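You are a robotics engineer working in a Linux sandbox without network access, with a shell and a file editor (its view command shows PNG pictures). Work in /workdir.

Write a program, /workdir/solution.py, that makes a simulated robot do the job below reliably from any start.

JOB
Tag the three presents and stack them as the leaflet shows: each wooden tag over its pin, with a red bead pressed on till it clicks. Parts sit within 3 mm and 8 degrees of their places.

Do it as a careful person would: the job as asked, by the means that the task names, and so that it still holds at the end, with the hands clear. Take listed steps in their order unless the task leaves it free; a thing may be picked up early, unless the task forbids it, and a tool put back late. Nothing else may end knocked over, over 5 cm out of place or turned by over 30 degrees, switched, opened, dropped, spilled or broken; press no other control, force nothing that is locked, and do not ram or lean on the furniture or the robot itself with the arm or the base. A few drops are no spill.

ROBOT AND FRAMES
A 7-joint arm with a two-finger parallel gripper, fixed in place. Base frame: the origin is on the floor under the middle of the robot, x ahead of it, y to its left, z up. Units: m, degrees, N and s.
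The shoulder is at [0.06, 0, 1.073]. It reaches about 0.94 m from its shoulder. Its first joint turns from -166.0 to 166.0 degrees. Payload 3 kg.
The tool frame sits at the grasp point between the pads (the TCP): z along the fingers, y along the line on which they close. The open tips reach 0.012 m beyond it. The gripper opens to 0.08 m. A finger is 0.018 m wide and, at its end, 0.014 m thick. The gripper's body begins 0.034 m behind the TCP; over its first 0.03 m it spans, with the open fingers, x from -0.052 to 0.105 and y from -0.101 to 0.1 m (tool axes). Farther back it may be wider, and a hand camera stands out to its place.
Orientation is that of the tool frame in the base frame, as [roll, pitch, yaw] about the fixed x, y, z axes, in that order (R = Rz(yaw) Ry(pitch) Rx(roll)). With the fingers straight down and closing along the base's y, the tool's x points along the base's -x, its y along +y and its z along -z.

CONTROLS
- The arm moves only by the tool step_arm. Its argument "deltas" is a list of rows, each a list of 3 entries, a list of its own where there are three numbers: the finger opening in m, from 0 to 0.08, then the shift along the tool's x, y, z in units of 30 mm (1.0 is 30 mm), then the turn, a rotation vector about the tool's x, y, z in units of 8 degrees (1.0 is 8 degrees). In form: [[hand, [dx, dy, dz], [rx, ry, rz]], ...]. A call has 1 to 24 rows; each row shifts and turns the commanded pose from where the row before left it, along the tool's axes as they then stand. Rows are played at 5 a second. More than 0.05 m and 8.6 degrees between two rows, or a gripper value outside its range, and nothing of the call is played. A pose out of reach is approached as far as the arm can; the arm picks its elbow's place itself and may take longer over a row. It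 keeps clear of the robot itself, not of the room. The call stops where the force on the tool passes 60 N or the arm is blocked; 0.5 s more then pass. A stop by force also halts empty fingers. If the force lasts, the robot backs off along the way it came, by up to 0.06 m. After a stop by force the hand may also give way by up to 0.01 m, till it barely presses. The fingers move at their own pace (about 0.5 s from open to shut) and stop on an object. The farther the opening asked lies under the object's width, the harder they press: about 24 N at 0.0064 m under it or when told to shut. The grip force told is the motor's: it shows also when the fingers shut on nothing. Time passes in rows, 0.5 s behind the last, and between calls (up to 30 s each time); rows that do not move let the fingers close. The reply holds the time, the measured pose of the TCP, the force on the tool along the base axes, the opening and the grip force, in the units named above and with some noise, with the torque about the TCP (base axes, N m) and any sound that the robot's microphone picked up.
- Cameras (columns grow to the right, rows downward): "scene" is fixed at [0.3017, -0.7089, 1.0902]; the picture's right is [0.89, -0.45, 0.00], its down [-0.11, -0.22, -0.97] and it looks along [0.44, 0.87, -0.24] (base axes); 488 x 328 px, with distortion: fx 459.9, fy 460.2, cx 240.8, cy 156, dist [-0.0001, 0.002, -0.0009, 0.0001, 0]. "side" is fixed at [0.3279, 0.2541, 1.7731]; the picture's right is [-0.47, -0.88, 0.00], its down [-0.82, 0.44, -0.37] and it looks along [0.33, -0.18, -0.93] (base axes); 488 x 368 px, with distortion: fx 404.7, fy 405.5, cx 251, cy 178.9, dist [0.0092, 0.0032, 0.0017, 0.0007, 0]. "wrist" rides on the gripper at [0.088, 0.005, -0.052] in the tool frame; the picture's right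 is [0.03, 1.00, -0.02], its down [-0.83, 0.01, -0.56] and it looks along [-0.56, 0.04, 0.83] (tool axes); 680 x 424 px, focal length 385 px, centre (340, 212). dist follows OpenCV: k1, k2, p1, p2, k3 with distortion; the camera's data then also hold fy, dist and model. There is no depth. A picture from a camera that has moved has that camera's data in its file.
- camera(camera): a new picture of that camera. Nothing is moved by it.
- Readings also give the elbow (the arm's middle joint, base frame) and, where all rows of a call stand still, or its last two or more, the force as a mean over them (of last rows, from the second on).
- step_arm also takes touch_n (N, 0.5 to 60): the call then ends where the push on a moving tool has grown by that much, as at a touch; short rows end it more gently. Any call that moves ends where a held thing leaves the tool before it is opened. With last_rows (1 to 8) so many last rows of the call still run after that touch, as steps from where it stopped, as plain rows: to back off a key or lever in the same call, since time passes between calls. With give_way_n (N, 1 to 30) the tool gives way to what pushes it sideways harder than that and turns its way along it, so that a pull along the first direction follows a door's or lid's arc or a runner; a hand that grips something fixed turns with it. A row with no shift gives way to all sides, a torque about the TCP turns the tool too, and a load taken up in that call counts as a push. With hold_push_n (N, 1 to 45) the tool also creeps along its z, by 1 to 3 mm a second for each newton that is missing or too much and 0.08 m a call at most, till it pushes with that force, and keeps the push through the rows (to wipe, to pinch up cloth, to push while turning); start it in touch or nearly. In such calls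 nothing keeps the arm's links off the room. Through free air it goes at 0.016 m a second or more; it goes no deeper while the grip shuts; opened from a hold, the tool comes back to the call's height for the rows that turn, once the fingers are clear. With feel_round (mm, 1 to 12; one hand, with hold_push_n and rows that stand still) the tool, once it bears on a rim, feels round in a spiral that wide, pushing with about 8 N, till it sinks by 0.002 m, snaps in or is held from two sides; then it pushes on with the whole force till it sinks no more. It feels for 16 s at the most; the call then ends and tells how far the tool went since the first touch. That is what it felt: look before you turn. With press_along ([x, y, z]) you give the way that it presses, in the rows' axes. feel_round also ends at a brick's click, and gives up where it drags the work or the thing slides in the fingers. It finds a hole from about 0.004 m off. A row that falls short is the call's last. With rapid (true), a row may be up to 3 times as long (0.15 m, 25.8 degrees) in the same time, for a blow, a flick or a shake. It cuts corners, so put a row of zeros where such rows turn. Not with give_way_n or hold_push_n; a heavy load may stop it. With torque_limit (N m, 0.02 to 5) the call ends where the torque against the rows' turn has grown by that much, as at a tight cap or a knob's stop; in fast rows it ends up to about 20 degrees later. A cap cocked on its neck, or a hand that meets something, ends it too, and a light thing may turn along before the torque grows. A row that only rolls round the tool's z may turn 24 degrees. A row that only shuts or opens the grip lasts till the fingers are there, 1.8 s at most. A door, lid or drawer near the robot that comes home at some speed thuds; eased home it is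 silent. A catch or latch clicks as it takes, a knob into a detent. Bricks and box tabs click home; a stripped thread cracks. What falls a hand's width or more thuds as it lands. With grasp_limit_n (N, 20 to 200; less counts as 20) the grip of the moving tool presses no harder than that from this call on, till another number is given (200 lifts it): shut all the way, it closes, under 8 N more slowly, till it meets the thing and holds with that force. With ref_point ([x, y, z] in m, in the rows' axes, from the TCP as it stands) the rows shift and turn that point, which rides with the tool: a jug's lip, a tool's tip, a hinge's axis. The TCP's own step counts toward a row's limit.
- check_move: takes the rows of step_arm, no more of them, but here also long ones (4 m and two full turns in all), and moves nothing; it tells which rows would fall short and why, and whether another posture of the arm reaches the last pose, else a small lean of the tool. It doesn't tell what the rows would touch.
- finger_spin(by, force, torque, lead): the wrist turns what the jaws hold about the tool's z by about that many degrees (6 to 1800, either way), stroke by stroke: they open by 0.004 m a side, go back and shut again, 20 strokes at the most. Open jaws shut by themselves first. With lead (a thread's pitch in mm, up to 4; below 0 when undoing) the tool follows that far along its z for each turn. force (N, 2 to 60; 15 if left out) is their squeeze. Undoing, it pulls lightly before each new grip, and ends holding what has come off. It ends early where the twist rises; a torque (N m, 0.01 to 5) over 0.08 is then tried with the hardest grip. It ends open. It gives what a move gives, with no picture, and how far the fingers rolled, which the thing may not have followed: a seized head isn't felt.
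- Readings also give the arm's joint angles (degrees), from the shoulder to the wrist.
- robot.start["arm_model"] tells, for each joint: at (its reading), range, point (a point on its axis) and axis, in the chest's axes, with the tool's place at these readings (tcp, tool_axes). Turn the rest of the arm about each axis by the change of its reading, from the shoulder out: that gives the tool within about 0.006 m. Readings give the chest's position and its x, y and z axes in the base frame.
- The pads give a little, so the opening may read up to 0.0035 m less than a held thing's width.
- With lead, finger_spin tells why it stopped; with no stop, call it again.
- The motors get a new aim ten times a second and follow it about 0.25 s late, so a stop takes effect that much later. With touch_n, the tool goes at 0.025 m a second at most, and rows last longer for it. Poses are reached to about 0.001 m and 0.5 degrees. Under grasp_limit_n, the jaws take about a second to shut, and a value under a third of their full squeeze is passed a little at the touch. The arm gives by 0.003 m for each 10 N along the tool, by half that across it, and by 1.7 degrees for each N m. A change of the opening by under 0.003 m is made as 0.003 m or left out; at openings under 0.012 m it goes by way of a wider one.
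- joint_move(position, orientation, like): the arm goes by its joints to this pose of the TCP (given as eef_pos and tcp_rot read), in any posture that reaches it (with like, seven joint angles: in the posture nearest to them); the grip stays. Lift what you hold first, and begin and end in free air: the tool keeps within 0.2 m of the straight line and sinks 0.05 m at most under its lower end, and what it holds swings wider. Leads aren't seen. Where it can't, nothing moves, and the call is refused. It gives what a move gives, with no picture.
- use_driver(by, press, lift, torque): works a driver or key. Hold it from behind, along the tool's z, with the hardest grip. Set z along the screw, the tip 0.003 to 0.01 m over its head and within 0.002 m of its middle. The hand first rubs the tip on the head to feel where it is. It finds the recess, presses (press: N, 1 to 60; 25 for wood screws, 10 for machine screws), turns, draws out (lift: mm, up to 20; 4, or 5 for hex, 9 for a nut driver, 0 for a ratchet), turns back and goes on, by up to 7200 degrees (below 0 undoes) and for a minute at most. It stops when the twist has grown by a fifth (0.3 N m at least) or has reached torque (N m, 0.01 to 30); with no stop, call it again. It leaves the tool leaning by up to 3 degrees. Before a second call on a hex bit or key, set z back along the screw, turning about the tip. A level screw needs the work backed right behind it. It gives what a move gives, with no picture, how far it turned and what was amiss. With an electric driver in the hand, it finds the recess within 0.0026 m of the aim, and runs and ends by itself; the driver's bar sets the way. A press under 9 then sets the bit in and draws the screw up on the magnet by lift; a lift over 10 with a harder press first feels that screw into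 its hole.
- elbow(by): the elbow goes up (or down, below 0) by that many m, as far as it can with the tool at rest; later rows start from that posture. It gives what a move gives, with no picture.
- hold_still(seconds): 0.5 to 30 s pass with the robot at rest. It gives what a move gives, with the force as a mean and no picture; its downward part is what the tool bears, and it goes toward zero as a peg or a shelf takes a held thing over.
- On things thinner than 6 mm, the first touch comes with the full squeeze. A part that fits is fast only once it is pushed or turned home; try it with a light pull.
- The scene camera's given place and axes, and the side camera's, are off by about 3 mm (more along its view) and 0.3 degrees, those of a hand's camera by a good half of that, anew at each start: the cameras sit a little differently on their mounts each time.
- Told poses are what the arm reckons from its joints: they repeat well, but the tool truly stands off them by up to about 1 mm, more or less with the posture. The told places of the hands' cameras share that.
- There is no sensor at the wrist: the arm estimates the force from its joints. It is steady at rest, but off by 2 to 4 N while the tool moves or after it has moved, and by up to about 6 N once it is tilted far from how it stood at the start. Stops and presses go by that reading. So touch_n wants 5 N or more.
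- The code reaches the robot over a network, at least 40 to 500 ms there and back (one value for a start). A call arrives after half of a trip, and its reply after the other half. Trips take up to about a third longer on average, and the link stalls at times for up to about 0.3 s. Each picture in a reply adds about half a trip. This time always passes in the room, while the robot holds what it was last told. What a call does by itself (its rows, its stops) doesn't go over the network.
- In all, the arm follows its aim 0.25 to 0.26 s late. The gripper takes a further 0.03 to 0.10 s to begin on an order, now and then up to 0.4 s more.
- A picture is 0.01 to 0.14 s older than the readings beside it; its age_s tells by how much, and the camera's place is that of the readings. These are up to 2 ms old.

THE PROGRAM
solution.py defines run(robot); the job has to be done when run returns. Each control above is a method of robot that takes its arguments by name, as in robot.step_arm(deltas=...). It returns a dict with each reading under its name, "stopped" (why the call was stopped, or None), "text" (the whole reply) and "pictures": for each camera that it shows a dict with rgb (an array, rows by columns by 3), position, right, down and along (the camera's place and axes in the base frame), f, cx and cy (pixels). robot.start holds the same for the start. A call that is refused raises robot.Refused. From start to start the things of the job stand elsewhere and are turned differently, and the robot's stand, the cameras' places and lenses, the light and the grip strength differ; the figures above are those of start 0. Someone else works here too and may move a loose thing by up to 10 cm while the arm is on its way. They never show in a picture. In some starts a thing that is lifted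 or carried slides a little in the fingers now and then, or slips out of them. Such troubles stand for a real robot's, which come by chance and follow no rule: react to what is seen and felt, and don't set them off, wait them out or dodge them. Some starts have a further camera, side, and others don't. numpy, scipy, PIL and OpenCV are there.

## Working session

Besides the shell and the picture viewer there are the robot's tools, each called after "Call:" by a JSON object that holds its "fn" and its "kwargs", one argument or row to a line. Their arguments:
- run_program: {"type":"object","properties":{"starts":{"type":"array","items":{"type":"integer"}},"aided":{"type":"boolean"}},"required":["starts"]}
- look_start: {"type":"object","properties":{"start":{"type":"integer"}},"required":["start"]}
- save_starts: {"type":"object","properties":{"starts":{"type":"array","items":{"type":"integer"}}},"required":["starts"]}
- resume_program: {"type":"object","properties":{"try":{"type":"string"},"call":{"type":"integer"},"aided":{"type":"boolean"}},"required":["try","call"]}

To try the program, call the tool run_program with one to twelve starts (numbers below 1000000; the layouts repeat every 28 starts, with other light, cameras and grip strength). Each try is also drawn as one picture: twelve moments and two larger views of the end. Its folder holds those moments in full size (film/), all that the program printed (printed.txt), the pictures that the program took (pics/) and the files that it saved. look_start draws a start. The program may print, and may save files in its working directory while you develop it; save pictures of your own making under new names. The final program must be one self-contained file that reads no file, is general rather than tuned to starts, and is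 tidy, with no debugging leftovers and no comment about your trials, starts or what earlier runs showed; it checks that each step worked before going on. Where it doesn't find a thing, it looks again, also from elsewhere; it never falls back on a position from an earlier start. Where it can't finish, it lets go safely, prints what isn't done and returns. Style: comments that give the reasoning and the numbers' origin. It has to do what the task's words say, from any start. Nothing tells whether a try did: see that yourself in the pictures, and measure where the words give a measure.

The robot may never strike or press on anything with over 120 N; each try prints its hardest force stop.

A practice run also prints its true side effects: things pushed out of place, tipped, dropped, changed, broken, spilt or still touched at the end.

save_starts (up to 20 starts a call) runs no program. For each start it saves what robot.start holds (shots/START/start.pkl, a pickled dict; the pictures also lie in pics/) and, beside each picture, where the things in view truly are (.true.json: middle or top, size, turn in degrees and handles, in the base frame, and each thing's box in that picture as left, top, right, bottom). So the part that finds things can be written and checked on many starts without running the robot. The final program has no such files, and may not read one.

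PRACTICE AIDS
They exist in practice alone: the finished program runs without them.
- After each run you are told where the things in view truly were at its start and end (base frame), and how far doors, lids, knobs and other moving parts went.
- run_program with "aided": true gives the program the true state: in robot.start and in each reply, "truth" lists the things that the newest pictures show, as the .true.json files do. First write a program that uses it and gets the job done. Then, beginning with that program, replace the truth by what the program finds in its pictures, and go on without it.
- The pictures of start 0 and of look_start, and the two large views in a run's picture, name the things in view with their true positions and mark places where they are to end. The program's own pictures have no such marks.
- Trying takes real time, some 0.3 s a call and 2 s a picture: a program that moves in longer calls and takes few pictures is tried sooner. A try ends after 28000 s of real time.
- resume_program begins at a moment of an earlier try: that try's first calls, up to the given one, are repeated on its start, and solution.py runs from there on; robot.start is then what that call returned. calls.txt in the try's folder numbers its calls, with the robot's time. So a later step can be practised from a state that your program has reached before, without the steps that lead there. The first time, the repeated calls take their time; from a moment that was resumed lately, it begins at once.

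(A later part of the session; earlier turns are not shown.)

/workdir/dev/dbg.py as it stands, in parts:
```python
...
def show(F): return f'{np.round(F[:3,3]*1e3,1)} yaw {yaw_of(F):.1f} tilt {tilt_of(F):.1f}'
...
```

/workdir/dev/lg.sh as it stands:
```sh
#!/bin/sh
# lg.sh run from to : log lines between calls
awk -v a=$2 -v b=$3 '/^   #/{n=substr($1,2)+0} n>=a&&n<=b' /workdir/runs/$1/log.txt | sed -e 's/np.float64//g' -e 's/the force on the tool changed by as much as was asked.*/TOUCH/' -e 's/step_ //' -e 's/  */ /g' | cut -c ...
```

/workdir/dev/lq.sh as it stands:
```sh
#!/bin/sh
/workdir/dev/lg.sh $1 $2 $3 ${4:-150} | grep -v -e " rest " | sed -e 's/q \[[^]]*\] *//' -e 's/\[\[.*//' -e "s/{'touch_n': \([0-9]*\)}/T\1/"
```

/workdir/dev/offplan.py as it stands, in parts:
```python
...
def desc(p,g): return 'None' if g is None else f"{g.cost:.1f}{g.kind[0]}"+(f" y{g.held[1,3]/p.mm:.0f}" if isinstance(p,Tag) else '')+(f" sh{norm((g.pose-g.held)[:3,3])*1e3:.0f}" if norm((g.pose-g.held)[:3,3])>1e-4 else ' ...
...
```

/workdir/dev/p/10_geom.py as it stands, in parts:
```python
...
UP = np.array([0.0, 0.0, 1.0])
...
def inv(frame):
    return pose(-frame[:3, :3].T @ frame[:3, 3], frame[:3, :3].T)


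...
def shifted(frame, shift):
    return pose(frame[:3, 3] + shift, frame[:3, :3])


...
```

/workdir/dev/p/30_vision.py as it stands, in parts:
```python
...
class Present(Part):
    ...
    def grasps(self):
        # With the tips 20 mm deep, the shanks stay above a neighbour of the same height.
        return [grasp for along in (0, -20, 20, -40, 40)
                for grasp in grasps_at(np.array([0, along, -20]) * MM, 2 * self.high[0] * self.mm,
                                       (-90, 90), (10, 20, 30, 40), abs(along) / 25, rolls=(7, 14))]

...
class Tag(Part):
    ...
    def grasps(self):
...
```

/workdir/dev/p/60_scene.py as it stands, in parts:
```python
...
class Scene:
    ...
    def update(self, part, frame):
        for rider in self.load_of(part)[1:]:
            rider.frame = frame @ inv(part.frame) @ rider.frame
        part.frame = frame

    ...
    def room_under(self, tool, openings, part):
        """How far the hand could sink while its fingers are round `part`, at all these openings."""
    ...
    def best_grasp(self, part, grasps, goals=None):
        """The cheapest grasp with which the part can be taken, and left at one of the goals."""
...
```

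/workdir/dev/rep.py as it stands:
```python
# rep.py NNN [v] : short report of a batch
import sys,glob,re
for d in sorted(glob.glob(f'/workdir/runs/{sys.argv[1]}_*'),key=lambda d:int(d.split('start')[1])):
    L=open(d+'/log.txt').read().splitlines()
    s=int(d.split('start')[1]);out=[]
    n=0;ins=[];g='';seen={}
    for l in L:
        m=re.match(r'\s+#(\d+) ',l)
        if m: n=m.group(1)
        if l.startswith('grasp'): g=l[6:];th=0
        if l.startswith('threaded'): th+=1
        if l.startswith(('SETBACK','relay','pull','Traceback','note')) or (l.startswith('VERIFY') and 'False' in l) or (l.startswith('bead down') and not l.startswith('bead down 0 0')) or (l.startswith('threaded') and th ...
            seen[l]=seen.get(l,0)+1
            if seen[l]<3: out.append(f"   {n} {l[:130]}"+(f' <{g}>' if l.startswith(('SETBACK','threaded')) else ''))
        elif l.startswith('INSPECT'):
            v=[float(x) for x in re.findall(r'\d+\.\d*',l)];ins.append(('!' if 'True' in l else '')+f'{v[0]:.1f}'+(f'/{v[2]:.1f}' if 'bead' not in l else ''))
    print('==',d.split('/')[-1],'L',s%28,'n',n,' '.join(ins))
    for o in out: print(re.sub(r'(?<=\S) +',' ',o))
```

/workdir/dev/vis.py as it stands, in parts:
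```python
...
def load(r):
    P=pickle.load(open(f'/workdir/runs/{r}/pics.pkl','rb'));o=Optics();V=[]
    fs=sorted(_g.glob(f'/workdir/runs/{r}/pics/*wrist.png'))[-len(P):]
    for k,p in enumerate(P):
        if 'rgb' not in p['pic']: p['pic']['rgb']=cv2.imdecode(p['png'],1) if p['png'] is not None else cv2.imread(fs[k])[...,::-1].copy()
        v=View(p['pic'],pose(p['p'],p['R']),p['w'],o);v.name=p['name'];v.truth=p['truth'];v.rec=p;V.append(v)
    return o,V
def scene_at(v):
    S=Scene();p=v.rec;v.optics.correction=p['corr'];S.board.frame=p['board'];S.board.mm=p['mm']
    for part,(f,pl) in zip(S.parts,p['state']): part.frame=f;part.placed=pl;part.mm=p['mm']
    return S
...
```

Call:
{"fn": "run_program", "kwargs": {
  "starts": [2,3,4,5,6,8,9,10,15,16,17,20],
  "aided": true
}}

```text
start 2: the program ran to its end; ended at 439 s after 279 calls; force stops 0; side effects: none; picture: runs/017_start2/film.png
truly, at the start (base frame, m): big brown present middle [0.31, 0.388, 0.784], turned -174.0 degrees; slim green present middle [0.135, 0.502, 0.784], turned 170.0 degrees; starry present middle [0.007, 0.635, 0.784], turned 8.0 degrees; reindeer tag middle [0.639, 0.439, 0.766], turned -28.0 degrees; nutcracker tag middle [0.555, 0.45, 0.766], turned -174.0 degrees; candy cane tag middle [0.485, 0.47, 0.766], turned 179.0 degrees; red bead middle [0.467, 0.306, 0.764], turned -117.0 degrees; red bead middle [0.673, 0.367, 0.756], turned 151.0 degrees; red bead middle [0.57, 0.309, 0.764], turned 43.0 degrees; tagging board middle [0.316, 0.454, 0.756], turned -14.0 degrees; succulent middle [0.801, 0.236, 0.801], turned 136.0 degrees
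truly, at the end (base frame, m): big brown present middle [0.321, 0.406, 0.784], turned -172.0 degrees; slim green present middle [0.318, 0.405, 0.825], turned -172.0 degrees; starry present middle [0.238, 0.393, 0.825], turned -172.0 degrees; reindeer tag middle [0.393, 0.412, 0.8], turned -172.0 degrees; nutcracker tag middle [0.319, 0.401, 0.842], turned -172.0 degrees; candy cane tag middle [0.239, 0.389, 0.842], turned -172.0 degrees; red bead middle [0.324, 0.364, 0.852], turned 151.0 degrees; red bead middle [0.395, 0.4, 0.81], turned -116.0 degrees; red bead middle [0.243, 0.359, 0.852], turned 131.0 degrees; tagging board middle [0.316, 0.454, 0.756], turned -14.0 degrees; tagging leaflet middle [0.386, 0.743, 0.881], turned -4.0 degrees
Done: the presents are stacked and tagged, and all three beads have clicked.
t 438.7 calls 279 pics 62 cpu 31

start 3: the program ran to its end; ended at 554 s after 246 calls; force stops 0; side effects: tag board hangs over the edge; picture: runs/017_start3/film.png
truly, at the start (base frame, m): big brown present middle [0.665, 0.41, 0.774], turned -67.0 degrees; slim green present middle [0.532, 0.588, 0.774], turned 132.0 degrees; starry present middle [0.403, 0.7, 0.771], turned -81.0 degrees; reindeer tag middle [0.849, 0.156, 0.756], turned 127.0 degrees; nutcracker tag middle [0.797, 0.212, 0.756], turned -24.0 degrees; candy cane tag middle [0.762, 0.271, 0.756], turned -66.0 degrees; red bead middle [0.634, 0.145, 0.755], turned 141.0 degrees; red bead middle [0.768, 0.121, 0.755], turned -157.0 degrees; red bead middle [0.731, 0.199, 0.755], turned 18.0 degrees; tagging board middle [0.627, 0.384, 0.747], turned -58.0 degrees
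truly, at the end (base frame, m): big brown present middle [0.422, 0.551, 0.774], turned -48.0 degrees; slim green present middle [0.424, 0.549, 0.816], turned -48.0 degrees; starry present middle [0.479, 0.489, 0.816], turned -47.0 degrees; reindeer tag middle [0.377, 0.608, 0.791], turned -48.0 degrees; nutcracker tag middle [0.426, 0.552, 0.833], turned -48.0 degrees; candy cane tag middle [0.562, 0.445, 0.756], turned -49.0 degrees; red bead middle [0.477, 0.286, 0.755], turned 158.0 degrees; red bead middle [0.612, 0.303, 0.755], turned -141.0 degrees; red bead middle [0.554, 0.367, 0.755], turned 35.0 degrees; tagging board middle [0.401, 0.514, 0.747], turned -41.0 degrees; tagging leaflet middle [0.821, 0.657, 0.871], turned -56.0 degrees
Trying again: the candy cane tag can't be gripped where it lies.
Trying again: the candy cane tag can't be gripped where it lies.
Trying again: the candy cane tag can't be gripped where it lies.
Trying again: the candy cane tag can't be gripped where it lies.
Trying again: the candy cane tag can't be gripped where it lies.
Giving up: the candy cane tag can't be gripped where it lies.
Not done: the candy cane tag on the starry present.
Not done: the red bead on the brown present.
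Not done: the red bead on the green present.
Not done: the red bead on the starry present.
t 553.5 calls 246 pics 64 cpu 67

start 4: the program ran to its end; ended at 473 s after 266 calls; force stops 0; side effects: none; picture: runs/017_start4/film.png
truly, at the start (base frame, m): big brown present middle [0.473, 0.604, 0.78], turned 165.0 degrees; slim green present middle [0.309, 0.665, 0.78], turned 163.0 degrees; starry present middle [0.207, 0.83, 0.78], turned 75.0 degrees; reindeer tag middle [0.738, 0.442, 0.762], turned -47.0 degrees; nutcracker tag middle [0.672, 0.486, 0.762], turned -19.0 degrees; candy cane tag middle [0.616, 0.518, 0.762], turned 142.0 degrees; red bead middle [0.677, 0.314, 0.761], turned -110.0 degrees; red bead middle [0.551, 0.365, 0.761], turned 20.0 degrees; red bead middle [0.578, 0.378, 0.761], turned 58.0 degrees; tagging board middle [0.447, 0.555, 0.753], turned -32.0 degrees
truly, at the end (base frame, m): big brown present middle [0.442, 0.621, 0.78], turned 166.0 degrees; slim green present middle [0.439, 0.621, 0.822], turned 166.0 degrees; starry present middle [0.361, 0.642, 0.822], turned 166.0 degrees; reindeer tag middle [0.509, 0.6, 0.797], turned 165.0 degrees; nutcracker tag middle [0.439, 0.617, 0.838], turned 165.0 degrees; candy cane tag middle [0.361, 0.639, 0.838], turned 166.0 degrees; red bead middle [0.353, 0.609, 0.848], turned 49.0 degrees; red bead middle [0.507, 0.587, 0.806], turned -55.0 degrees; red bead middle [0.429, 0.581, 0.848], turned 61.0 degrees; tagging board middle [0.447, 0.555, 0.753], turned -32.0 degrees; tagging leaflet middle [0.633, 0.803, 0.878], turned -41.0 degrees
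Done: the presents are stacked and tagged, and all three beads have clicked.
t 472.4 calls 266 pics 60 cpu 33

start 5: the program ran to its end; ended at 481 s after 318 calls; force stops 1, the hardest at 60 N; side effects: none; picture: runs/017_start5/film.png
truly, at the start (base frame, m): big brown present middle [0.447, 0.506, 0.78], turned 20.0 degrees; slim green present middle [0.243, 0.844, 0.771], turned -37.0 degrees; starry present middle [0.381, 0.704, 0.78], turned 180.0 degrees; reindeer tag middle [0.752, 0.305, 0.762], turned -58.0 degrees; nutcracker tag middle [0.7, 0.361, 0.762], turned 137.0 degrees; candy cane tag middle [0.653, 0.412, 0.762], turned -74.0 degrees; red bead middle [0.684, 0.258, 0.761], turned 12.0 degrees; red bead middle [0.554, 0.292, 0.761], turned 90.0 degrees; red bead middle [0.711, 0.223, 0.761], turned -76.0 degrees; succulent middle [0.759, 0.025, 0.797], turned -51.0 degrees
truly, at the end (base frame, m): big brown present middle [0.448, 0.508, 0.78], turned 20.0 degrees; slim green present middle [0.451, 0.509, 0.821], turned 20.0 degrees; starry present middle [0.527, 0.536, 0.821], turned 20.0 degrees; reindeer tag middle [0.38, 0.487, 0.796], turned 19.0 degrees; nutcracker tag middle [0.45, 0.511, 0.838], turned 20.0 degrees; candy cane tag middle [0.526, 0.539, 0.838], turned 20.0 degrees; red bead middle [0.684, 0.259, 0.761], turned 12.0 degrees; red bead middle [0.554, 0.292, 0.761], turned 90.0 degrees; red bead middle [0.375, 0.499, 0.806], turned 39.0 degrees; tagging board middle [0.496, 0.495, 0.753], turned -46.0 degrees; tagging leaflet middle [0.739, 0.696, 0.877], turned -36.0 degrees
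Trying again: the green present slipped out of the fingers.
Trying again: the red bead doesn't sit right on the brown present.
Trying again: the bead on the brown present didn't click.
Trying again: the bead on the brown present didn't click.
Trying again: the bead on the brown present didn't click.
Trying again: the bead on the brown present didn't click.
Giving up: the bead on the brown present didn't click.
Not done: the red bead on the brown present.
Not done: the red bead on the green present.
Not done: the red bead on the starry present.
t 481.1 calls 318 pics 54 cpu 36

start 6: the program ran to its end; ended at 421 s after 277 calls; force stops 0; side effects: none; picture: runs/017_start6/film.png
truly, at the start (base frame, m): big brown present middle [0.557, 0.556, 0.782], turned -60.0 degrees; slim green present middle [0.465, 0.452, 0.782], turned -128.0 degrees; starry present middle [0.304, 0.732, 0.782], turned 38.0 degrees; reindeer tag middle [0.793, 0.29, 0.764], turned 130.0 degrees; nutcracker tag middle [0.737, 0.354, 0.764], turned 135.0 degrees; candy cane tag middle [0.692, 0.406, 0.764], turned 107.0 degrees; red bead middle [0.584, 0.274, 0.762], turned 6.0 degrees; red bead middle [0.589, 0.305, 0.762], turned 109.0 degrees; red bead middle [0.691, 0.23, 0.762], turned -1.0 degrees; tagging board middle [0.545, 0.507, 0.754], turned -52.0 degrees
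truly, at the end (base frame, m): big brown present middle [0.51, 0.576, 0.782], turned -52.0 degrees; slim green present middle [0.51, 0.573, 0.825], turned -51.0 degrees; starry present middle [0.563, 0.509, 0.825], turned -51.0 degrees; reindeer tag middle [0.468, 0.637, 0.799], turned -52.0 degrees; nutcracker tag middle [0.513, 0.576, 0.842], turned -52.0 degrees; candy cane tag middle [0.567, 0.511, 0.842], turned -51.0 degrees; red bead middle [0.591, 0.531, 0.852], turned -73.0 degrees; red bead middle [0.543, 0.599, 0.852], turned 120.0 degrees; red bead middle [0.477, 0.645, 0.809], turned 40.0 degrees; tagging board middle [0.545, 0.507, 0.754], turned -52.0 degrees; tagging leaflet middle [0.769, 0.691, 0.879], turned -51.0 degrees
Done: the presents are stacked and tagged, and all three beads have clicked.
t 421.4 calls 277 pics 65 cpu 31

start 8: the program ran to its end; ended at 438 s after 289 calls; force stops 0; side effects: none; picture: runs/017_start8/film.png
truly, at the start (base frame, m): big brown present middle [0.43, 0.481, 0.784], turned -35.0 degrees; slim green present middle [0.349, 0.348, 0.784], turned -111.0 degrees; starry present middle [0.167, 0.723, 0.784], turned 77.0 degrees; reindeer tag middle [0.693, 0.298, 0.766], turned 157.0 degrees; nutcracker tag middle [0.625, 0.354, 0.766], turned 127.0 degrees; candy cane tag middle [0.567, 0.387, 0.766], turned -11.0 degrees; red bead middle [0.65, 0.217, 0.765], turned -24.0 degrees; red bead middle [0.542, 0.339, 0.765], turned 12.0 degrees; red bead middle [0.577, 0.171, 0.765], turned -156.0 degrees
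truly, at the end (base frame, m): big brown present middle [0.382, 0.532, 0.784], turned -34.0 degrees; slim green present middle [0.384, 0.53, 0.827], turned -34.0 degrees; starry present middle [0.452, 0.484, 0.827], turned -34.0 degrees; reindeer tag middle [0.324, 0.576, 0.801], turned -35.0 degrees; nutcracker tag middle [0.385, 0.533, 0.844], turned -35.0 degrees; candy cane tag middle [0.454, 0.487, 0.844], turned -35.0 degrees; red bead middle [0.407, 0.564, 0.854], turned 92.0 degrees; red bead middle [0.331, 0.588, 0.811], turned 40.0 degrees; red bead middle [0.472, 0.513, 0.854], turned 78.0 degrees; tagging board middle [0.402, 0.447, 0.757], turned -37.0 degrees; tagging leaflet middle [0.522, 0.74, 0.881], turned -24.0 degrees
Done: the presents are stacked and tagged, and all three beads have clicked.
t 438.4 calls 289 pics 69 cpu 38

start 9: the program ran to its end; ended at 461 s after 270 calls; force stops 0; side effects: none; picture: runs/017_start9/film.png
truly, at the start (base frame, m): big brown present middle [0.687, -0.264, 0.781], turned 169.0 degrees; slim green present middle [0.686, -0.061, 0.781], turned -94.0 degrees; starry present middle [0.742, 0.125, 0.781], turned 74.0 degrees; reindeer tag middle [0.695, -0.52, 0.763], turned 59.0 degrees; nutcracker tag middle [0.703, -0.447, 0.763], turned -116.0 degrees; candy cane tag middle [0.721, -0.375, 0.763], turned 69.0 degrees; red bead middle [0.555, -0.388, 0.762], turned -126.0 degrees; red bead middle [0.61, -0.486, 0.762], turned -123.0 degrees; red bead middle [0.586, -0.421, 0.762], turned -163.0 degrees
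truly, at the end (base frame, m): big brown present middle [0.655, -0.223, 0.781], turned 177.0 degrees; slim green present middle [0.652, -0.225, 0.823], turned 177.0 degrees; starry present middle [0.571, -0.222, 0.823], turned 177.0 degrees; reindeer tag middle [0.726, -0.231, 0.798], turned 177.0 degrees; nutcracker tag middle [0.652, -0.229, 0.84], turned 177.0 degrees; candy cane tag middle [0.571, -0.225, 0.84], turned 178.0 degrees; red bead middle [0.717, -0.248, 0.807], turned -71.0 degrees; red bead middle [0.61, -0.486, 0.762], turned -123.0 degrees; red bead middle [0.586, -0.421, 0.762], turned -163.0 degrees; tagging board middle [0.687, -0.205, 0.754], turned -99.0 degrees; pen pot middle [0.583, -0.717, 0.795], turned -16.0 degrees; brass candle cup middle [0.72, -0.731, 0.77], turned -100.0 degrees; brass candle cup middle [0.791, -0.744, 0.77], turned -100.0 degrees; brass candle cup middle [0.704, -0.817, 0.77], turned -100.0 degrees; beeswax candle middle [0.907, -0.705, 0.799], turned -100.0 degrees
Trying again: the red bead isn't where it was.
Trying again: the red bead isn't seen in the fingers.
Trying again: the red bead doesn't sit right on the brown present.
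Trying again: the red bead doesn't sit right on the brown present.
Trying again: the red bead isn't where it was.
Giving up: the red bead isn't where it was.
Not done: the red bead on the brown present.
Not done: the red bead on the green present.
Not done: the red bead on the starry present.
t 461.1 calls 270 pics 63 cpu 42

start 10: the program ran to its end; ended at 235 s after 130 calls; force stops 0; side effects: none; picture: runs/017_start10/film.png
truly, at the start (base frame, m): big brown present middle [0.476, 0.52, 0.78], turned -105.0 degrees; slim green present middle [0.248, 0.655, 0.78], turned 166.0 degrees; starry present middle [0.25, 0.786, 0.78], turned -40.0 degrees; reindeer tag middle [0.723, 0.293, 0.761], turned -75.0 degrees; nutcracker tag middle [0.671, 0.354, 0.761], turned 151.0 degrees; candy cane tag middle [0.624, 0.407, 0.761], turned -82.0 degrees; red bead middle [0.642, 0.227, 0.759], turned 35.0 degrees; red bead middle [0.497, 0.302, 0.759], turned -10.0 degrees; red bead middle [0.621, 0.173, 0.759], turned 159.0 degrees
truly, at the end (base frame, m): big brown present middle [0.476, 0.52, 0.78], turned -105.0 degrees; slim green present middle [0.475, 0.517, 0.824], turned -105.0 degrees; starry present middle [0.454, 0.434, 0.824], turned -105.0 degrees; reindeer tag middle [0.499, 0.592, 0.797], turned -106.0 degrees; nutcracker tag middle [0.479, 0.516, 0.842], turned -105.0 degrees; candy cane tag middle [0.624, 0.407, 0.761], turned -82.0 degrees; red bead middle [0.642, 0.227, 0.759], turned 35.0 degrees; red bead middle [0.497, 0.302, 0.759], turned -10.0 degrees; red bead middle [0.621, 0.173, 0.759], turned 159.0 degrees; tagging leaflet middle [0.702, 0.661, 0.875], turned -55.0 degrees; tagging board middle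 [0.462, 0.5, 0.751], turned -49.0 degrees
Trying again: the candy cane tag can't be gripped where it lies.
Trying again: the candy cane tag can't be gripped where it lies.
Trying again: the candy cane tag can't be gripped where it lies.
Trying again: the candy cane tag can't be gripped where it lies.
Trying again: the candy cane tag can't be gripped where it lies.
Giving up: the candy cane tag can't be gripped where it lies.
Not done: the candy cane tag on the starry present.
Not done: the red bead on the brown present.
Not done: the red bead on the green present.
Not done: the red bead on the starry present.
t 235.0 calls 130 pics 36 cpu 20

start 15: the program ran to its end; ended at 405 s after 246 calls; force stops 0; side effects: none; picture: runs/017_start15/film.png
truly, at the start (base frame, m): big brown present middle [0.516, 0.485, 0.777], turned -98.0 degrees; slim green present middle [0.492, 0.759, 0.777], turned -151.0 degrees; starry present middle [0.285, 0.746, 0.777], turned 45.0 degrees; reindeer tag middle [0.819, 0.273, 0.758], turned -56.0 degrees; nutcracker tag middle [0.758, 0.341, 0.758], turned -65.0 degrees; candy cane tag middle [0.72, 0.398, 0.758], turned -52.0 degrees; red bead middle [0.749, 0.194, 0.757], turned -46.0 degrees; red bead middle [0.659, 0.322, 0.757], turned 168.0 degrees; red bead middle [0.581, 0.328, 0.757], turned -144.0 degrees
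truly, at the end (base frame, m): big brown present middle [0.516, 0.483, 0.777], turned -98.0 degrees; slim green present middle [0.515, 0.479, 0.822], turned -99.0 degrees; starry present middle [0.502, 0.395, 0.822], turned -98.0 degrees; reindeer tag middle [0.531, 0.559, 0.795], turned -98.0 degrees; nutcracker tag middle [0.519, 0.479, 0.839], turned -99.0 degrees; candy cane tag middle [0.506, 0.395, 0.839], turned -98.0 degrees; red bead middle [0.558, 0.472, 0.85], turned 71.0 degrees; red bead middle [0.544, 0.558, 0.805], turned -166.0 degrees; red bead middle [0.539, 0.39, 0.85], turned -8.0 degrees; tagging board middle [0.562, 0.5, 0.748], turned -52.0 degrees; tagging leaflet middle [0.751, 0.746, 0.872], turned -50.0 degrees
Done: the presents are stacked and tagged, and all three beads have clicked.
t 404.6 calls 246 pics 59 cpu 30

start 16: the program ran to its end; ended at 276 s after 164 calls; force stops 0; side effects: none; picture: runs/017_start16/film.png
truly, at the start (base frame, m): big brown present middle [0.539, 0.458, 0.773], turned 31.0 degrees; slim green present middle [0.347, 0.68, 0.773], turned -61.0 degrees; starry present middle [0.319, 0.764, 0.773], turned -68.0 degrees; reindeer tag middle [0.76, 0.263, 0.754], turned 132.0 degrees; nutcracker tag middle [0.71, 0.33, 0.754], turned -61.0 degrees; candy cane tag middle [0.663, 0.388, 0.754], turned 111.0 degrees; red bead middle [0.633, 0.159, 0.753], turned 43.0 degrees; red bead middle [0.661, 0.197, 0.753], turned -46.0 degrees; red bead middle [0.715, 0.207, 0.753], turned -151.0 degrees; tagging board middle [0.516, 0.489, 0.744], turned -54.0 degrees
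truly, at the end (base frame, m): big brown present middle [0.539, 0.458, 0.773], turned 31.0 degrees; slim green present middle [0.542, 0.46, 0.817], turned 31.0 degrees; starry present middle [0.614, 0.503, 0.817], turned 31.0 degrees; reindeer tag middle [0.472, 0.422, 0.79], turned 31.0 degrees; nutcracker tag middle [0.539, 0.463, 0.834], turned 31.0 degrees; candy cane tag middle [0.663, 0.388, 0.754], turned 111.0 degrees; red bead middle [0.633, 0.159, 0.753], turned 43.0 degrees; red bead middle [0.661, 0.197, 0.753], turned -46.0 degrees; red bead middle [0.715, 0.207, 0.753], turned -151.0 degrees; tagging board middle [0.516, 0.489, 0.744], turned -54.0 degrees; tagging leaflet middle [0.73, 0.73, 0.869], turned -61.0 degrees; succulent middle [0.104, 0.831, 0.789], turned -139.0 degrees
Trying again: the green present slipped out of the fingers.
Trying again: the candy cane tag can't be gripped where it lies.
Trying again: the candy cane tag can't be gripped where it lies.
Trying again: the candy cane tag can't be gripped where it lies.
Trying again: the candy cane tag can't be gripped where it lies.
Trying again: the candy cane tag can't be gripped where it lies.
Giving up: the candy cane tag can't be gripped where it lies.
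Not done: the candy cane tag on the starry present.
Not done: the red bead on the brown present.
Not done: the red bead on the green present.
Not done: the red bead on the starry present.
t 276.3 calls 164 pics 47 cpu 36

start 17: the program ran to its end; ended at 481 s after 289 calls; force stops 0; side effects: none; picture: runs/017_start17/film.png
truly, at the start (base frame, m): big brown present middle [0.625, 0.547, 0.769], turned -139.0 degrees; slim green present middle [0.505, 0.747, 0.769], turned -136.0 degrees; starry present middle [0.381, 0.73, 0.769], turned -102.0 degrees; reindeer tag middle [0.827, 0.308, 0.751], turned -48.0 degrees; nutcracker tag middle [0.779, 0.365, 0.751], turned -25.0 degrees; candy cane tag middle [0.733, 0.42, 0.751], turned 132.0 degrees; red bead middle [0.725, 0.216, 0.749], turned -57.0 degrees; red bead middle [0.804, 0.253, 0.749], turned 50.0 degrees; red bead middle [0.703, 0.174, 0.749], turned 20.0 degrees
truly, at the end (base frame, m): big brown present middle [0.539, 0.52, 0.769], turned -135.0 degrees; slim green present middle [0.537, 0.518, 0.811], turned -134.0 degrees; starry present middle [0.48, 0.46, 0.811], turned -135.0 degrees; reindeer tag middle [0.593, 0.568, 0.785], turned -135.0 degrees; nutcracker tag middle [0.541, 0.515, 0.828], turned -135.0 degrees; candy cane tag middle [0.483, 0.457, 0.828], turned -135.0 degrees; red bead middle [0.602, 0.56, 0.795], turned -37.0 degrees; red bead middle [0.505, 0.435, 0.837], turned -142.0 degrees; red bead middle [0.567, 0.489, 0.837], turned -81.0 degrees; tagging board middle [0.585, 0.515, 0.741], turned -51.0 degrees; tagging leaflet middle [0.809, 0.708, 0.866], turned -47.0 degrees
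Trying again: the green present isn't where it was.
Done: the presents are stacked and tagged, and all three beads have clicked.
t 480.8 calls 289 pics 64 cpu 31

start 20: the program ran to its end; ended at 468 s after 263 calls; force stops 0; side effects: none; picture: runs/017_start20/film.png
truly, at the start (base frame, m): big brown present middle [0.643, 0.505, 0.779], turned -83.0 degrees; slim green present middle [0.437, 0.816, 0.776], turned -135.0 degrees; starry present middle [0.396, 0.682, 0.779], turned 91.0 degrees; reindeer tag middle [0.823, 0.229, 0.761], turned -44.0 degrees; nutcracker tag middle [0.774, 0.298, 0.761], turned -39.0 degrees; candy cane tag middle [0.731, 0.348, 0.761], turned -48.0 degrees; red bead middle [0.734, 0.121, 0.759], turned -41.0 degrees; red bead middle [0.74, 0.151, 0.759], turned -12.0 degrees; red bead middle [0.672, 0.208, 0.759], turned -19.0 degrees
truly, at the end (base frame, m): big brown present middle [0.566, 0.535, 0.779], turned -61.0 degrees; slim green present middle [0.567, 0.533, 0.821], turned -61.0 degrees; starry present middle [0.607, 0.461, 0.821], turned -61.0 degrees; reindeer tag middle [0.534, 0.601, 0.795], turned -62.0 degrees; nutcracker tag middle [0.57, 0.535, 0.838], turned -62.0 degrees; candy cane tag middle [0.61, 0.463, 0.838], turned -61.0 degrees; red bead middle [0.735, 0.121, 0.759], turned -39.0 degrees; red bead middle [0.74, 0.151, 0.759], turned -12.0 degrees; red bead middle [0.545, 0.608, 0.805], turned 17.0 degrees; pen pot middle [0.911, 0.011, 0.792], turned 9.0 degrees; brass candle cup middle [0.993, 0.116, 0.766], turned -55.0 degrees; brass candle cup middle [1.051, 0.155, 0.766], turned -55.0 degrees; brass candle cup middle [1.041, 0.047, 0.766], turned -55.0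 degrees; tagging board middle [0.589, 0.452, 0.751], turned -54.0 degrees; brass candle cup middle [1.098, 0.086, 0.766], turned -55.0 degrees; beeswax candle middle [1.103, 0.259, 0.794], turned -55.0 degrees
Trying again: the starry present isn't where it was.
Trying again: the arm was stopped (stopped in row 7: the force on the tool changed by as much as was asked; the commanded pose now lies on the row's line, as far along as the tool got).
Trying again: the arm was stopped (stopped in row 8: the force on the tool changed by as much as was asked; the commanded pose now lies on the row's line, as far along as the tool got).
Trying again: the arm was stopped (stopped in row 7: the force on the tool changed by as much as was asked; the commanded pose now lies on the row's line, as far along as the tool got).
Trying again: the arm was stopped (stopped in row 7: the force on the tool changed by as much as was asked; the commanded pose now lies on the row's line, as far along as the tool got).
Trying again: the arm was stopped (stopped in row 8: the force on the tool changed by as much as was asked; the commanded pose now lies on the row's line, as far along as the tool got).
Giving up: the arm was stopped (stopped in row 8: the force on the tool changed by as much as was asked; the commanded pose now lies on the row's line, as far along as the tool got).
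Not done: the red bead on the green present.
Not done: the red bead on the starry present.
t 468.4 calls 263 pics 66 cpu 35
```

```bash
cd /workdir/dev; python3 rep.py 017
```

```text
== 017_start2 L 2 n 279 0.7/0.1 0.7/0.3 0.4/0.0 0.6/0.2 0.3/0.1 0.6 0.5 0.8
   38 pull [12.5 21.65 0. ] 0.001 0
== 017_start3 L 3 n 246 
   65 pull [-56.57 56.57 0. ] 0.061 2446
   144 SETBACK the candy cane tag can't be gripped where it lies <candy cane tag None>
   145 pull [-38.89 38.89 0. ] 0.031 2446
   165 SETBACK the candy cane tag can't be gripped where it lies <candy cane tag None>
   166 pull [-38.89 38.89 0. ] 0.031 2446
   185 pull [-51.96 30. 0. ] 0.031 2446
   204 pull [-20. 34.64 0. ] 0.031 2446
   223 pull [-63.64 -63.64 0. ] 0.03 2446
== 017_start4 L 4 n 266 1.6/0.0 0.6/0.2 0.6/0.1 0.4/0.3 0.2/0.1 0.6 0.6 0.6
   46 relay starry present 7.1s y-43 sh0 L[ 10 -14] tw87
   81 pull [-30.31 17.5 0. ] 0.018 2446
== 017_start5 L 5 n 318 
   35 SETBACK the green present slipped out of the fingers <green present 4.1s y0 sh0 L[30 0] tw-25>
   198 VERIFY red bead False [ 2.05 0. 59.94]
   198 SETBACK the red bead doesn't sit right on the brown present <red bead 0.3s y0 sh0 L[0 0] tw-49>
   226 SETBACK the bead on the brown present didn't click <red bead 0.3s y0 sh0 L[0 0] tw-49>
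   248 SETBACK the bead on the brown present didn't click <red bead 0.3s y0 sh0 L[0 0] tw-49>
== 017_start6 L 6 n 277 2.0/0.3 !3.9/0.7 0.6/0.2 0.3/0.2 0.2/0.6 1.1 0.9 0.9 2.0/0.3 0.6/0.2 0.5/0.2 0.3/0.2 0.5/0.7 1.0 0.9 0.8
   62 pull [-57.96 15.53 0. ] 0.032 2446
== 017_start8 L 8 n 289 0.6/0.1 !4.1/0.1 0.5/0.3 0.5/0.2 0.1/0.2 1.1 1.0 0.8 0.7/0.1 0.4/0.1 0.6/0.3 0.5/0.2 0.2/0.2 0.9 0.9 0.8
   75 pull [-49.5 49.5 0. ] 0.031 2446
== 017_start9 L 9 n 270 
   68 pull [-30. 51.96 0. ] 0.032 2446
   151 SETBACK the red bead isn't where it was <red bead 0.1s y0 sh0 L[0 0] tw92>
   159 relay red bead 3.6s y0 sh0 L[-35 -20] tw-69
   167 SETBACK the red bead isn't seen in the fingers <red bead None>
   194 VERIFY red bead False [ 1.21 2.36 60.07]
   194 SETBACK the red bead doesn't sit right on the brown present <red bead 3.1s y0 sh0 L[-15 -26] tw-39>
   218 bead down 1.4 0 [-0.22 0.15 5.08]
   222 bead down 1.4 180 [0.03 0.22 6.15]
   226 bead down 1.4 60 [-0.32 -0.16 5.48]
   230 bead down 1.4 240 [-0.06 -0.27 5.95]
   235 bead down 1.4 120 [ 0.01 -0.28 6.52]
   241 bead down 1.4 300 [ 0.11 -0.15 5.51]
   247 bead down 2.7 0 [-0.24 -0.44 1.82]
   252 VERIFY red bead False [3.59 1.26 0.18]
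   252 SETBACK the red bead doesn't sit right on the brown present <red bead 2.0s y0 sh0 L[0 0] tw31>
   262 SETBACK the red bead isn't where it was <red bead 1.4s y0 sh0 L[-8 13] tw22>
== 017_start10 L 10 n 130 
   112 SETBACK the candy cane tag can't be gripped where it lies <candy cane tag None>
   115 SETBACK the candy cane tag can't be gripped where it lies <candy cane tag None>
== 017_start15 L 15 n 246 1.6/0.2 1.4/0.2 0.2/0.1 0.3/0.0 0.1/0.1 0.5 0.6 0.3
== 017_start16 L 16 n 164 
   35 SETBACK the green present slipped out of the fingers <green present 0.3s y0 sh0 L[0 0] tw-38>
   131 SETBACK the candy cane tag can't be gripped where it lies <candy cane tag None>
   134 SETBACK the candy cane tag can't be gripped where it lies <candy cane tag None>
== 017_start17 L 17 n 289 1.0/0.2 1.0/0.2 0.6/0.2 0.7/0.2 0.3/0.0 0.8 0.5 0.6
   24 pull [-91.76 -24.59 0. ] 0.074 0
   38 relay green present 10.4p y44 sh0 L[-6 24] tw2
   40 SETBACK the green present isn't where it was <green present None>
   48 relay green present 10.6p y44 sh0 L[-6 24] tw-3
== 017_start20 L 20 n 263 
   26 pull [-106.25 28.47 0. ] 0.037 0
   39 relay green present 12.2p y44 sh0 L[-9 34] tw178
   81 SETBACK the starry present isn't where it was <starry present 0.3s y0 sh0 L[0 0] tw117>
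   220 SETBACK the arm was stopped (stopped in row 7: the force on the tool changed by as much as was asked; the commanded pose now lies <red bead 0.2s y0 sh0 L[0 0] tw-51>
   228 SETBACK the arm was stopped (stopped in row 8: the force on the tool changed by as much as was asked; the commanded pose now lies <red bead 0.2s y0 sh0 L[0 0] tw-50>
   236 SETBACK the arm was stopped (stopped in row 7: the force on the tool changed by as much as was asked; the commanded pose now lies <red bead 0.2s y0 sh0 L[0 0] tw-50>
   252 SETBACK the arm was stopped (stopped in row 8: the force on the tool changed by as much as was asked; the commanded pose now lies <red bead 0.2s y0 sh0 L[0 0] tw-50>
```

```bash
cd /workdir/dev; ./lq.sh 017_start3 66 78 | grep -v settle; for s in 2 4 6 8 9 17 20; do grep -B1 "touch_n': 15" ../runs/017_start$s/log.txt | sed -e 's/q \[[^]]*\] *//' -e 's/  */ /g' | cut -c1-110; done
```

```text
 #66 144.4 n=9 [652.3 484.6 865.4] F [1.1, -1.6, 0.3] w 22.8 
 #67 146.8 n=2 T10 [652.2 484.4 833.3] F [-0.3, -1.0, 2.9] w 22.8 
 #68 pic 18
brown present is 0.989 252.0 [665. 410.2 790.1] yaw -67.0 tilt 0.0
 #69 149.2 n=4 [652. 484.2 833.4] F [0.8, 1.1, 0.6] w 22.8 
 #70 151.7 n=8 T8 [652. 484.1 804.1] F [0.3, -0.7, 1.4] w 22.8 
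 #71 153.1 n=2 [651.7 484.1 804.1] F [0.04, -0.97, 1.03] w 2.2 
 #72 157.3 n=16 T15 [595.9 540.9 804.2] F [3.9, -1.6, 0.3] w 2.2 
 #73 158.7 n=2 [595.9 540.9 804.2] F [1.38, -1.41, 1.62] w 23.2 
 #74 160.3 n=3 [595.6 540.7 833.5] F [1.1, 0.7, -1.3] w 23.2 
 #75 161.4 n=1 [595.5 540.8 857.5] F [1.3, 0.1, 0.9] w 23.2 
 #76 164.5 n=9 [558.3 445. 977.3] F [0.32, 0.79, 1.87] w 80.0 
 #77 pic 19
 TRUTH big brown present (0.613, 0.467, 0.774) -64.0 0
 TRUTH slim green present (0.615, 0.465, 0.816) -64.0 0
 TRUTH starry present (0.651, 0.392, 0.816) -63.0 0
 TRUTH reindeer tag (0.81, 0.216, 0.756) 129.0 0
 TRUTH nutcracker tag (0.757, 0.271, 0.756) -22.0 0
 TRUTH candy cane tag (0.719, 0.329, 0.756) -64.0 0
 TRUTH red bead (0.595, 0.199, 0.755) 143.0 0
 TRUTH red bead (0.73, 0.179, 0.755) -156.0 0
 TRUTH red bead (0.691, 0.256, 0.755) 20.0 0
brown present is 0.971 489.0 [612.9 467.9 790.5] yaw -63.7 tilt 0.0
 #78 171.5 n=16 [829.5 162.6 875.4] F [2.1, -0.4, 1.9] w 80.0 
 #43 91.4 step_ n=2 [382.7 379.2 812.2] F [0.77, -1.08, 0.92] w 1.9 
 #44 93.2 step_ n=6 {'touch_n': 15} [395.6 400.9 812. ] F [1.0, -1.4, -1.0] w 1.9 
 #87 168.5 step_ n=2 [537.9 568.9 809.8] F [-0.1, -2.33, 0.85] w 2.2 
 #88 171.0 step_ n=8 {'touch_n': 15} [507.5 587. 809.5] F [0.1, -1.8, 1.1] w 2.2 
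 #67 115.4 step_ n=2 [534.9 629.9 811.9] F [-2.48, 0.52, 2.17] w 2.2 
 #68 118.6 step_ n=13 {'touch_n': 15} [476.9 645.9 811.8] F [0.0, -2.1, -0.5] w 1.9 
 #81 137.6 step_ n=2 [380.5 537.6 813.3] F [0.07, -2.38, 0.02] w 2.0 
 #82 141.0 step_ n=14 {'touch_n': 15} [330.1 587.7 813.2] F [-0.1, -5.5, -1.6] w 2.0 
 #74 142.0 step_ n=2 [ 755.1 -294.7 810.6] F [-1.56, -0.71, 2.13] w 2.0 
 #75 145.4 step_ n=13 {'touch_n': 15} [ 725.4 -243.6 810.6] F [-0.1, -1.8, 0.6] w 2.0 
 #29 67.0 step_ n=2 [691.8 582.5 801.1] F [-1.17, 2.3, -0.43] w 2.3 
 #30 72.5 step_ n=20 {'touch_n': 15} [599.9 558. 799.3] F [-0.9, 3.6, -0.5] w 2.3 
 #31 74.8 step_ n=2 [650.5 579.3 809.4] F [2.24, 0.29, 0.95] w 2.3 
 #32 81.0 step_ n=23 {'touch_n': 15} [544.9 607.1 809.3] F [-1.0, 1.1, 2.0] w 2.3 
```

View /workdir/runs/017_start3/film.png

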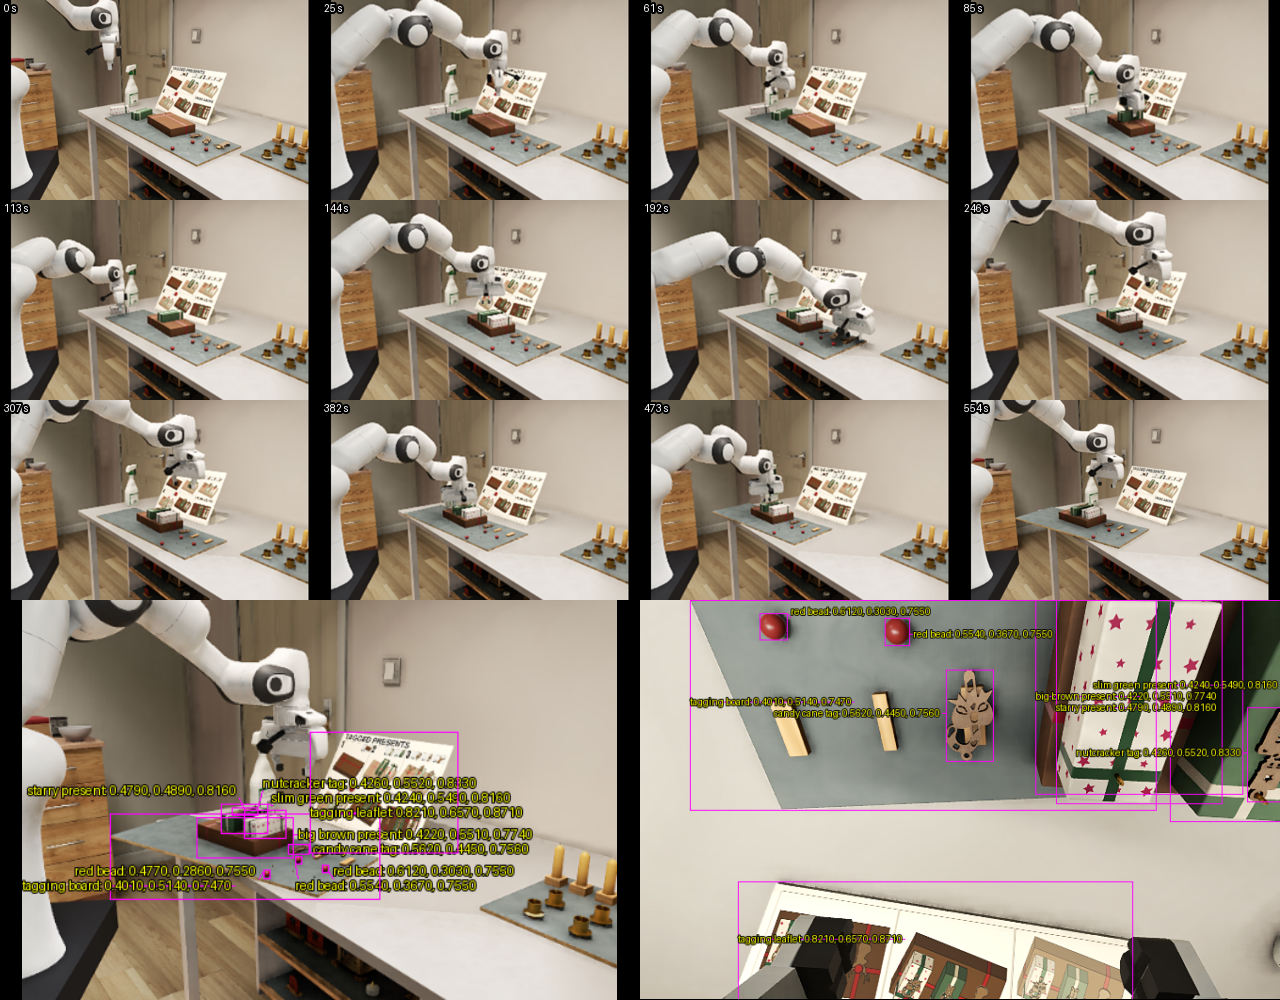

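```bash
cd /workdir/dev; cat > q1.py <<'E'
from offplan import *
for run in ('017_start10','017_start16'):
    o,V=load(run);v=V[-1];S=scene_at(v);p=S.tags[2]
    print(run,show(inv(S.board.frame)@p.frame),p.mm,show(S.board.frame),desc(p,S.best_grasp(p,p.grasps())))
    g=[g for g in p.grasps() if g.kind=='flat' and g.cost==3][0];print(' room',S.room_under(p.frame@g.pose,(g.opening,g.width),p)*1e3)
    S.update(S.brown,shifted(S.brown.frame,-UP));print(' free',desc(p,S.best_grasp(p,p.grasps())),S.room_under(p.frame@g.pose,(g.opening,g.width),p)*1e3)
import re
for d in sorted(glob.glob('../runs/017*')):
    P=pickle.load(open(d+'/pics.pkl','rb'));o=[]
    for i in (3,4,5):
        z=[(q['state'][i][0][2,3]-q['board'][2,3])/q['mm'] for q in P if q['state'][i][0] is not None]
        z=[a for a in z if a<16];o.append(np.round(sorted(set(z),key=z.index),1))
    print(d[-7:],*o)
E
python3 q1.py; ./lq.sh 017_start5 183 226 | grep -v settle | cut -c1-120
```

```text
017_start10 [-161.9  285.7   -7.8] yaw 60.3 tilt 43.7 0.0009856154529386705 [460.1 499.5 751.4] yaw -48.9 tilt 0.0 None
 room -40.941765359509
 free None -40.941765359509
017_start16 [-296.6  270.1  -16. ] yaw 71.8 tilt 32.6 0.0009739272255722453 [513.4 486.8 745. ] yaw -53.9 tilt 0.0 None
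 room -30.931473605398942
 free None -30.931473605398942
start10 [10.3 10.9] [12.1 10.9] [-0.1 -2.8 -3.4 -5.7 -9.6 -7.9]
start15 [ 9.2 10.5] [ 9.8 10.6] [ 9.8 10.7]
start16 [10.3 11. ] [ 9.9 10.7] [  4.6  10.1  10.   14.7  -0.9 -17.4 -16.4]
start17 [10.8 11.2] [10.6 11. ] [10.9 11.4]
_start2 [11.2 11.5] [11.1] [13.6 11.5]
start20 [ 9.4 11.3] [ 8.2 11.4] [ 9.7 11.4]
_start3 [ 8.5 10.  10.5] [ 9.  10.6] [ 9.   9.8 10.7  9.8 10.6 10.1 10.8 10.  10.5  8.9 10.7 10.2]
_start4 [ 9.7 11.1] [ 6.7 10.9] [ 8.7 11.1]
_start5 [ 9.1 10.9] [13.6 10.8] [10.2 11.1]
_start6 [ 9.2 10.8] [ 7.8 10.8] [ 9.5 11.2]
_start8 [ 8.3 10.4] [ 7.  10.2] [ 8.9 10.8]
_start9 [10.6 11.2] [ 8.3 11.1] [ 9.  11.2]
 #183 300.4 n=4 [373.9 497. 866.3] F [1.1, 0.0, 0.9] w 0.0 
 #184 302.2 n=2 T10 [374. 497. 842.6] F [2.0, -0.8, 0.7] w 0.0 
 #185 303.8 n=5 [374.6 497.8 829.5] F [1.7, -1.4, 0.8] w 0.0 
 #186 305.1 n=4 [374.3 496.7 830.1] F [1.1, -1.2, 0.3] w 0.0 
 #187 306.5 n=4 [374.2 497.2 830. ] F [1.1, -1.2, -0.5] w 0.0 
 #188 307.9 n=4 [374.3 497.2 827.1] F [1.47, -1.76, 2.78] w 0.0 
 #189 309.3 n=4 [374.3 497.4 826.9] F [0.29, -3.62, 9.29] w 0.0 
 #190 310.6 n=4 [374.2 497.3 826.8] F [1.36, -2.19, 12.72] w 0.0 
 #191 312.0 n=4 [374.3 497.2 826.6] F [0.55, -2.18, 18.46] w 0.0 
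 #192 313.4 n=4 [373.9 497.2 825.8] F [0.79, -3.83, 23.09] w 0.0 {'heard': 'snap'}
 #193 314.8 n=4 [374.6 497.5 829.8] F [1.7, -2.5, -1.3] w 0.0 
 #194 316.0 n=3 [374.1 497.6 859.9] F [2.1, -2.2, -1.1] w 0.0 
 #195 316.8 n=1 [374.5 497.1 886.7] F [3.3, -0.8, -0.7] w 0.0 
 #196 318.8 n=5 [371.1 511.9 914.1] F [2.53, -1.82, 0.33] w 80.0 
 #197 319.7 elbow n=0 {'by': 0.2} [371.1 511.8 914.2] F [2.4, -1.7, 0.5] w 80.0 {'out of reach, approached as far as
 #198 pic 46
 TRUTH big brown present (0.448, 0.506, 0.78) 20.0 0
 TRUTH slim green present (0.451, 0.508, 0.821) 20.0 0
 TRUTH red bead (0.374, 0.498, 0.806) 41.0 0
brown present is 0.891 274.0 [448.2 505.7 795.6] yaw 19.7 tilt 0.0
red bead fit 0.844 60.0 [374.7 497.7 806.3] yaw -40.2 tilt 0.0 True 
red bead fit 0.844 60.0 [374.7 497.7 806.3] yaw -40.2 tilt 0.0 True 
red bead fit 0.812 60.0 [374.7 498.1 806.4] yaw -34.2 tilt 22.5 True 
red bead fit 0.767 60.0 [374.4 496.6 807.9] yaw -32.6 tilt 23.6 True 
red bead fit 0.781 60.0 [374.8 498.2 806.3] yaw -34.2 tilt 22.6 True 
red bead is 0.844 60.0 [374.9 499. 805.1] yaw -40.2 tilt 0.0
VERIFY red bead False [ 2.05 0. 59.94]
SETBACK the red bead doesn't sit right on the brown present
 #199 321.2 n=2 [371.2 511.2 934.4] F [1.1, -1.8, -0.8] w 80.0 
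 #200 323.0 n=4 [369.2 504. 931.2] F [1.0, 0.5, 0.5] w 80.0 
 #201 323.8 elbow n=0 {'by': 0.2} [369.1 504. 931.2] F [1.0, 0.5, 0.6] w 80.0 {'out of reach, approached as far as t
 #202 pic 47
red bead fit 0.75 60.0 [375.2 499.2 804.9] yaw -40.2 tilt 0.0 True 
red bead fit 0.75 60.0 [375.2 499.2 804.9] yaw -40.2 tilt 0.0 True 
red bead fit 1.0 42.0 [375.6 500.7 800.2] yaw -44.6 tilt 18.5 True 
red bead fit 1.0 40.0 [375.3 500.7 799.8] yaw -44.4 tilt 18.4 True 
red bead fit 1.0 40.0 [375.5 500.7 800. ] yaw -44.2 tilt 19.2 True 
red bead is 1.0 42.0 [374.8 497.9 805.1] yaw -44.6 tilt 0.0
 #203 325.7 n=4 [371. 511. 913.] F [1.5, -0.7, -0.2] w 80.0 
 #204 326.6 elbow n=0 {'by': 0.2} [371. 511.1 912.8] F [1.3, -0.5, 0.1] w 80.0 {'out of reach, approached as far as 
 #205 pic 48
brown present is 0.88 269.0 [448.2 505.8 795.5] yaw 19.7 tilt 0.0
red bead is 0.938 60.0 [374.4 497.2 806.5] yaw -44.6 tilt 0.0
VERIFY red bead True [ 0.1 1.39 64.36]
 #206 328.7 n=4 [374.5 496.8 865. ] F [1.1, -0.7, 1.1] w 0.0 
 #207 330.4 n=2 T10 [374.8 496.9 841.7] F [1.6, -0.5, 1.0] w 0.0 
 #208 332.1 n=4 [374.1 497.2 829.7] F [1.4, 0.4, -0.3] w 0.0 
 #209 333.4 n=4 [374.1 497.2 827. ] F [2.07, 0.01, -0.05] w 0.0 
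 #210 334.8 n=4 [374.2 497.4 825.8] F [1.48, -1.39, 4.38] w 0.0 
 #211 336.2 n=4 [374.3 497.5 825.7] F [0.34, -1.33, 10.17] w 0.0 
 #212 337.6 n=4 [374.3 497.4 825.6] F [1.35, -0.34, 15.21] w 0.0 
 #213 338.9 n=4 [374.2 497.5 825.5] F [2.01, -1.71, 21.15] w 0.0 
 #214 340.3 n=4 [374.3 497.5 825.5] F [0.91, -1.55, 26.86] w 0.0 
 #215 341.7 n=4 [374.3 497.4 825.4] F [1.3, -1.3, 32.17] w 0.0 
 #216 343.1 n=4 [374.3 497.5 825.4] F [0.81, -2.64, 36.45] w 0.0 
 #217 344.4 n=4 [374.3 497.4 825.3] F [1.42, -1.95, 41.72] w 0.0 
 #218 345.8 n=4 [374.4 497.3 825.3] F [-0.19, -1.11, 47.3] w 0.0 
 #219 347.0 n=3 [374.3 497.3 825.3] F [1.13, -1.68, 51.04] w 0.0 
 #220 348.2 n=3 [374.4 497.1 825.3] F [1.05, -0.05, 52.62] w 0.0 
 #221 350.6 n=9 [374.8 497.4 829.5] F [2.6, 0.5, -2.0] w 0.0 
 #222 351.8 n=3 [374.7 497.6 859.7] F [1.6, -0.7, -1.1] w 0.0 
 #223 352.6 n=1 [374.6 496.8 887.6] F [2.6, -0.8, -1.0] w 0.0 
 #224 354.5 n=5 [371.4 510.2 914.4] F [1.77, -2.32, -0.05] w 80.0 
 #225 355.4 elbow n=0 {'by': 0.2} [371.4 510.2 914.5] F [1.7, -2.4, 0.0] w 80.0 {'out of reach, approached as far as
 #226 pic 49
 TRUTH big brown present (0.448, 0.507, 0.78) 20.0 0
brown present is 0.884 275.0 [448.2 506.3 795.5] yaw 19.7 tilt 0.0
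red bead fit 0.844 60.0 [374.4 497.3 807.5] yaw -44.6 tilt 0.0 True 
red bead fit 0.844 60.0 [374.4 497.3 807.5] yaw -44.6 tilt 0.0 True 
red bead fit 0.9 60.0 [375. 498.5 805.8] yaw -12.9 tilt 14.3 True 
red bead fit 0.833 60.0 [374.4 497.4 807.2] yaw -14.9 tilt 14.7 True 
red bead fit 0.867 60.0 [374.6 497.5 807.4] yaw -13.6 tilt 15.4 True 
red bead is 0.9 60.0 [374.5 497.8 806.4] yaw -44.6 tilt 0.0
VERIFY red bead True [ 0.19 1.39 64.36]
SETBACK the bead on the brown present didn't click
```

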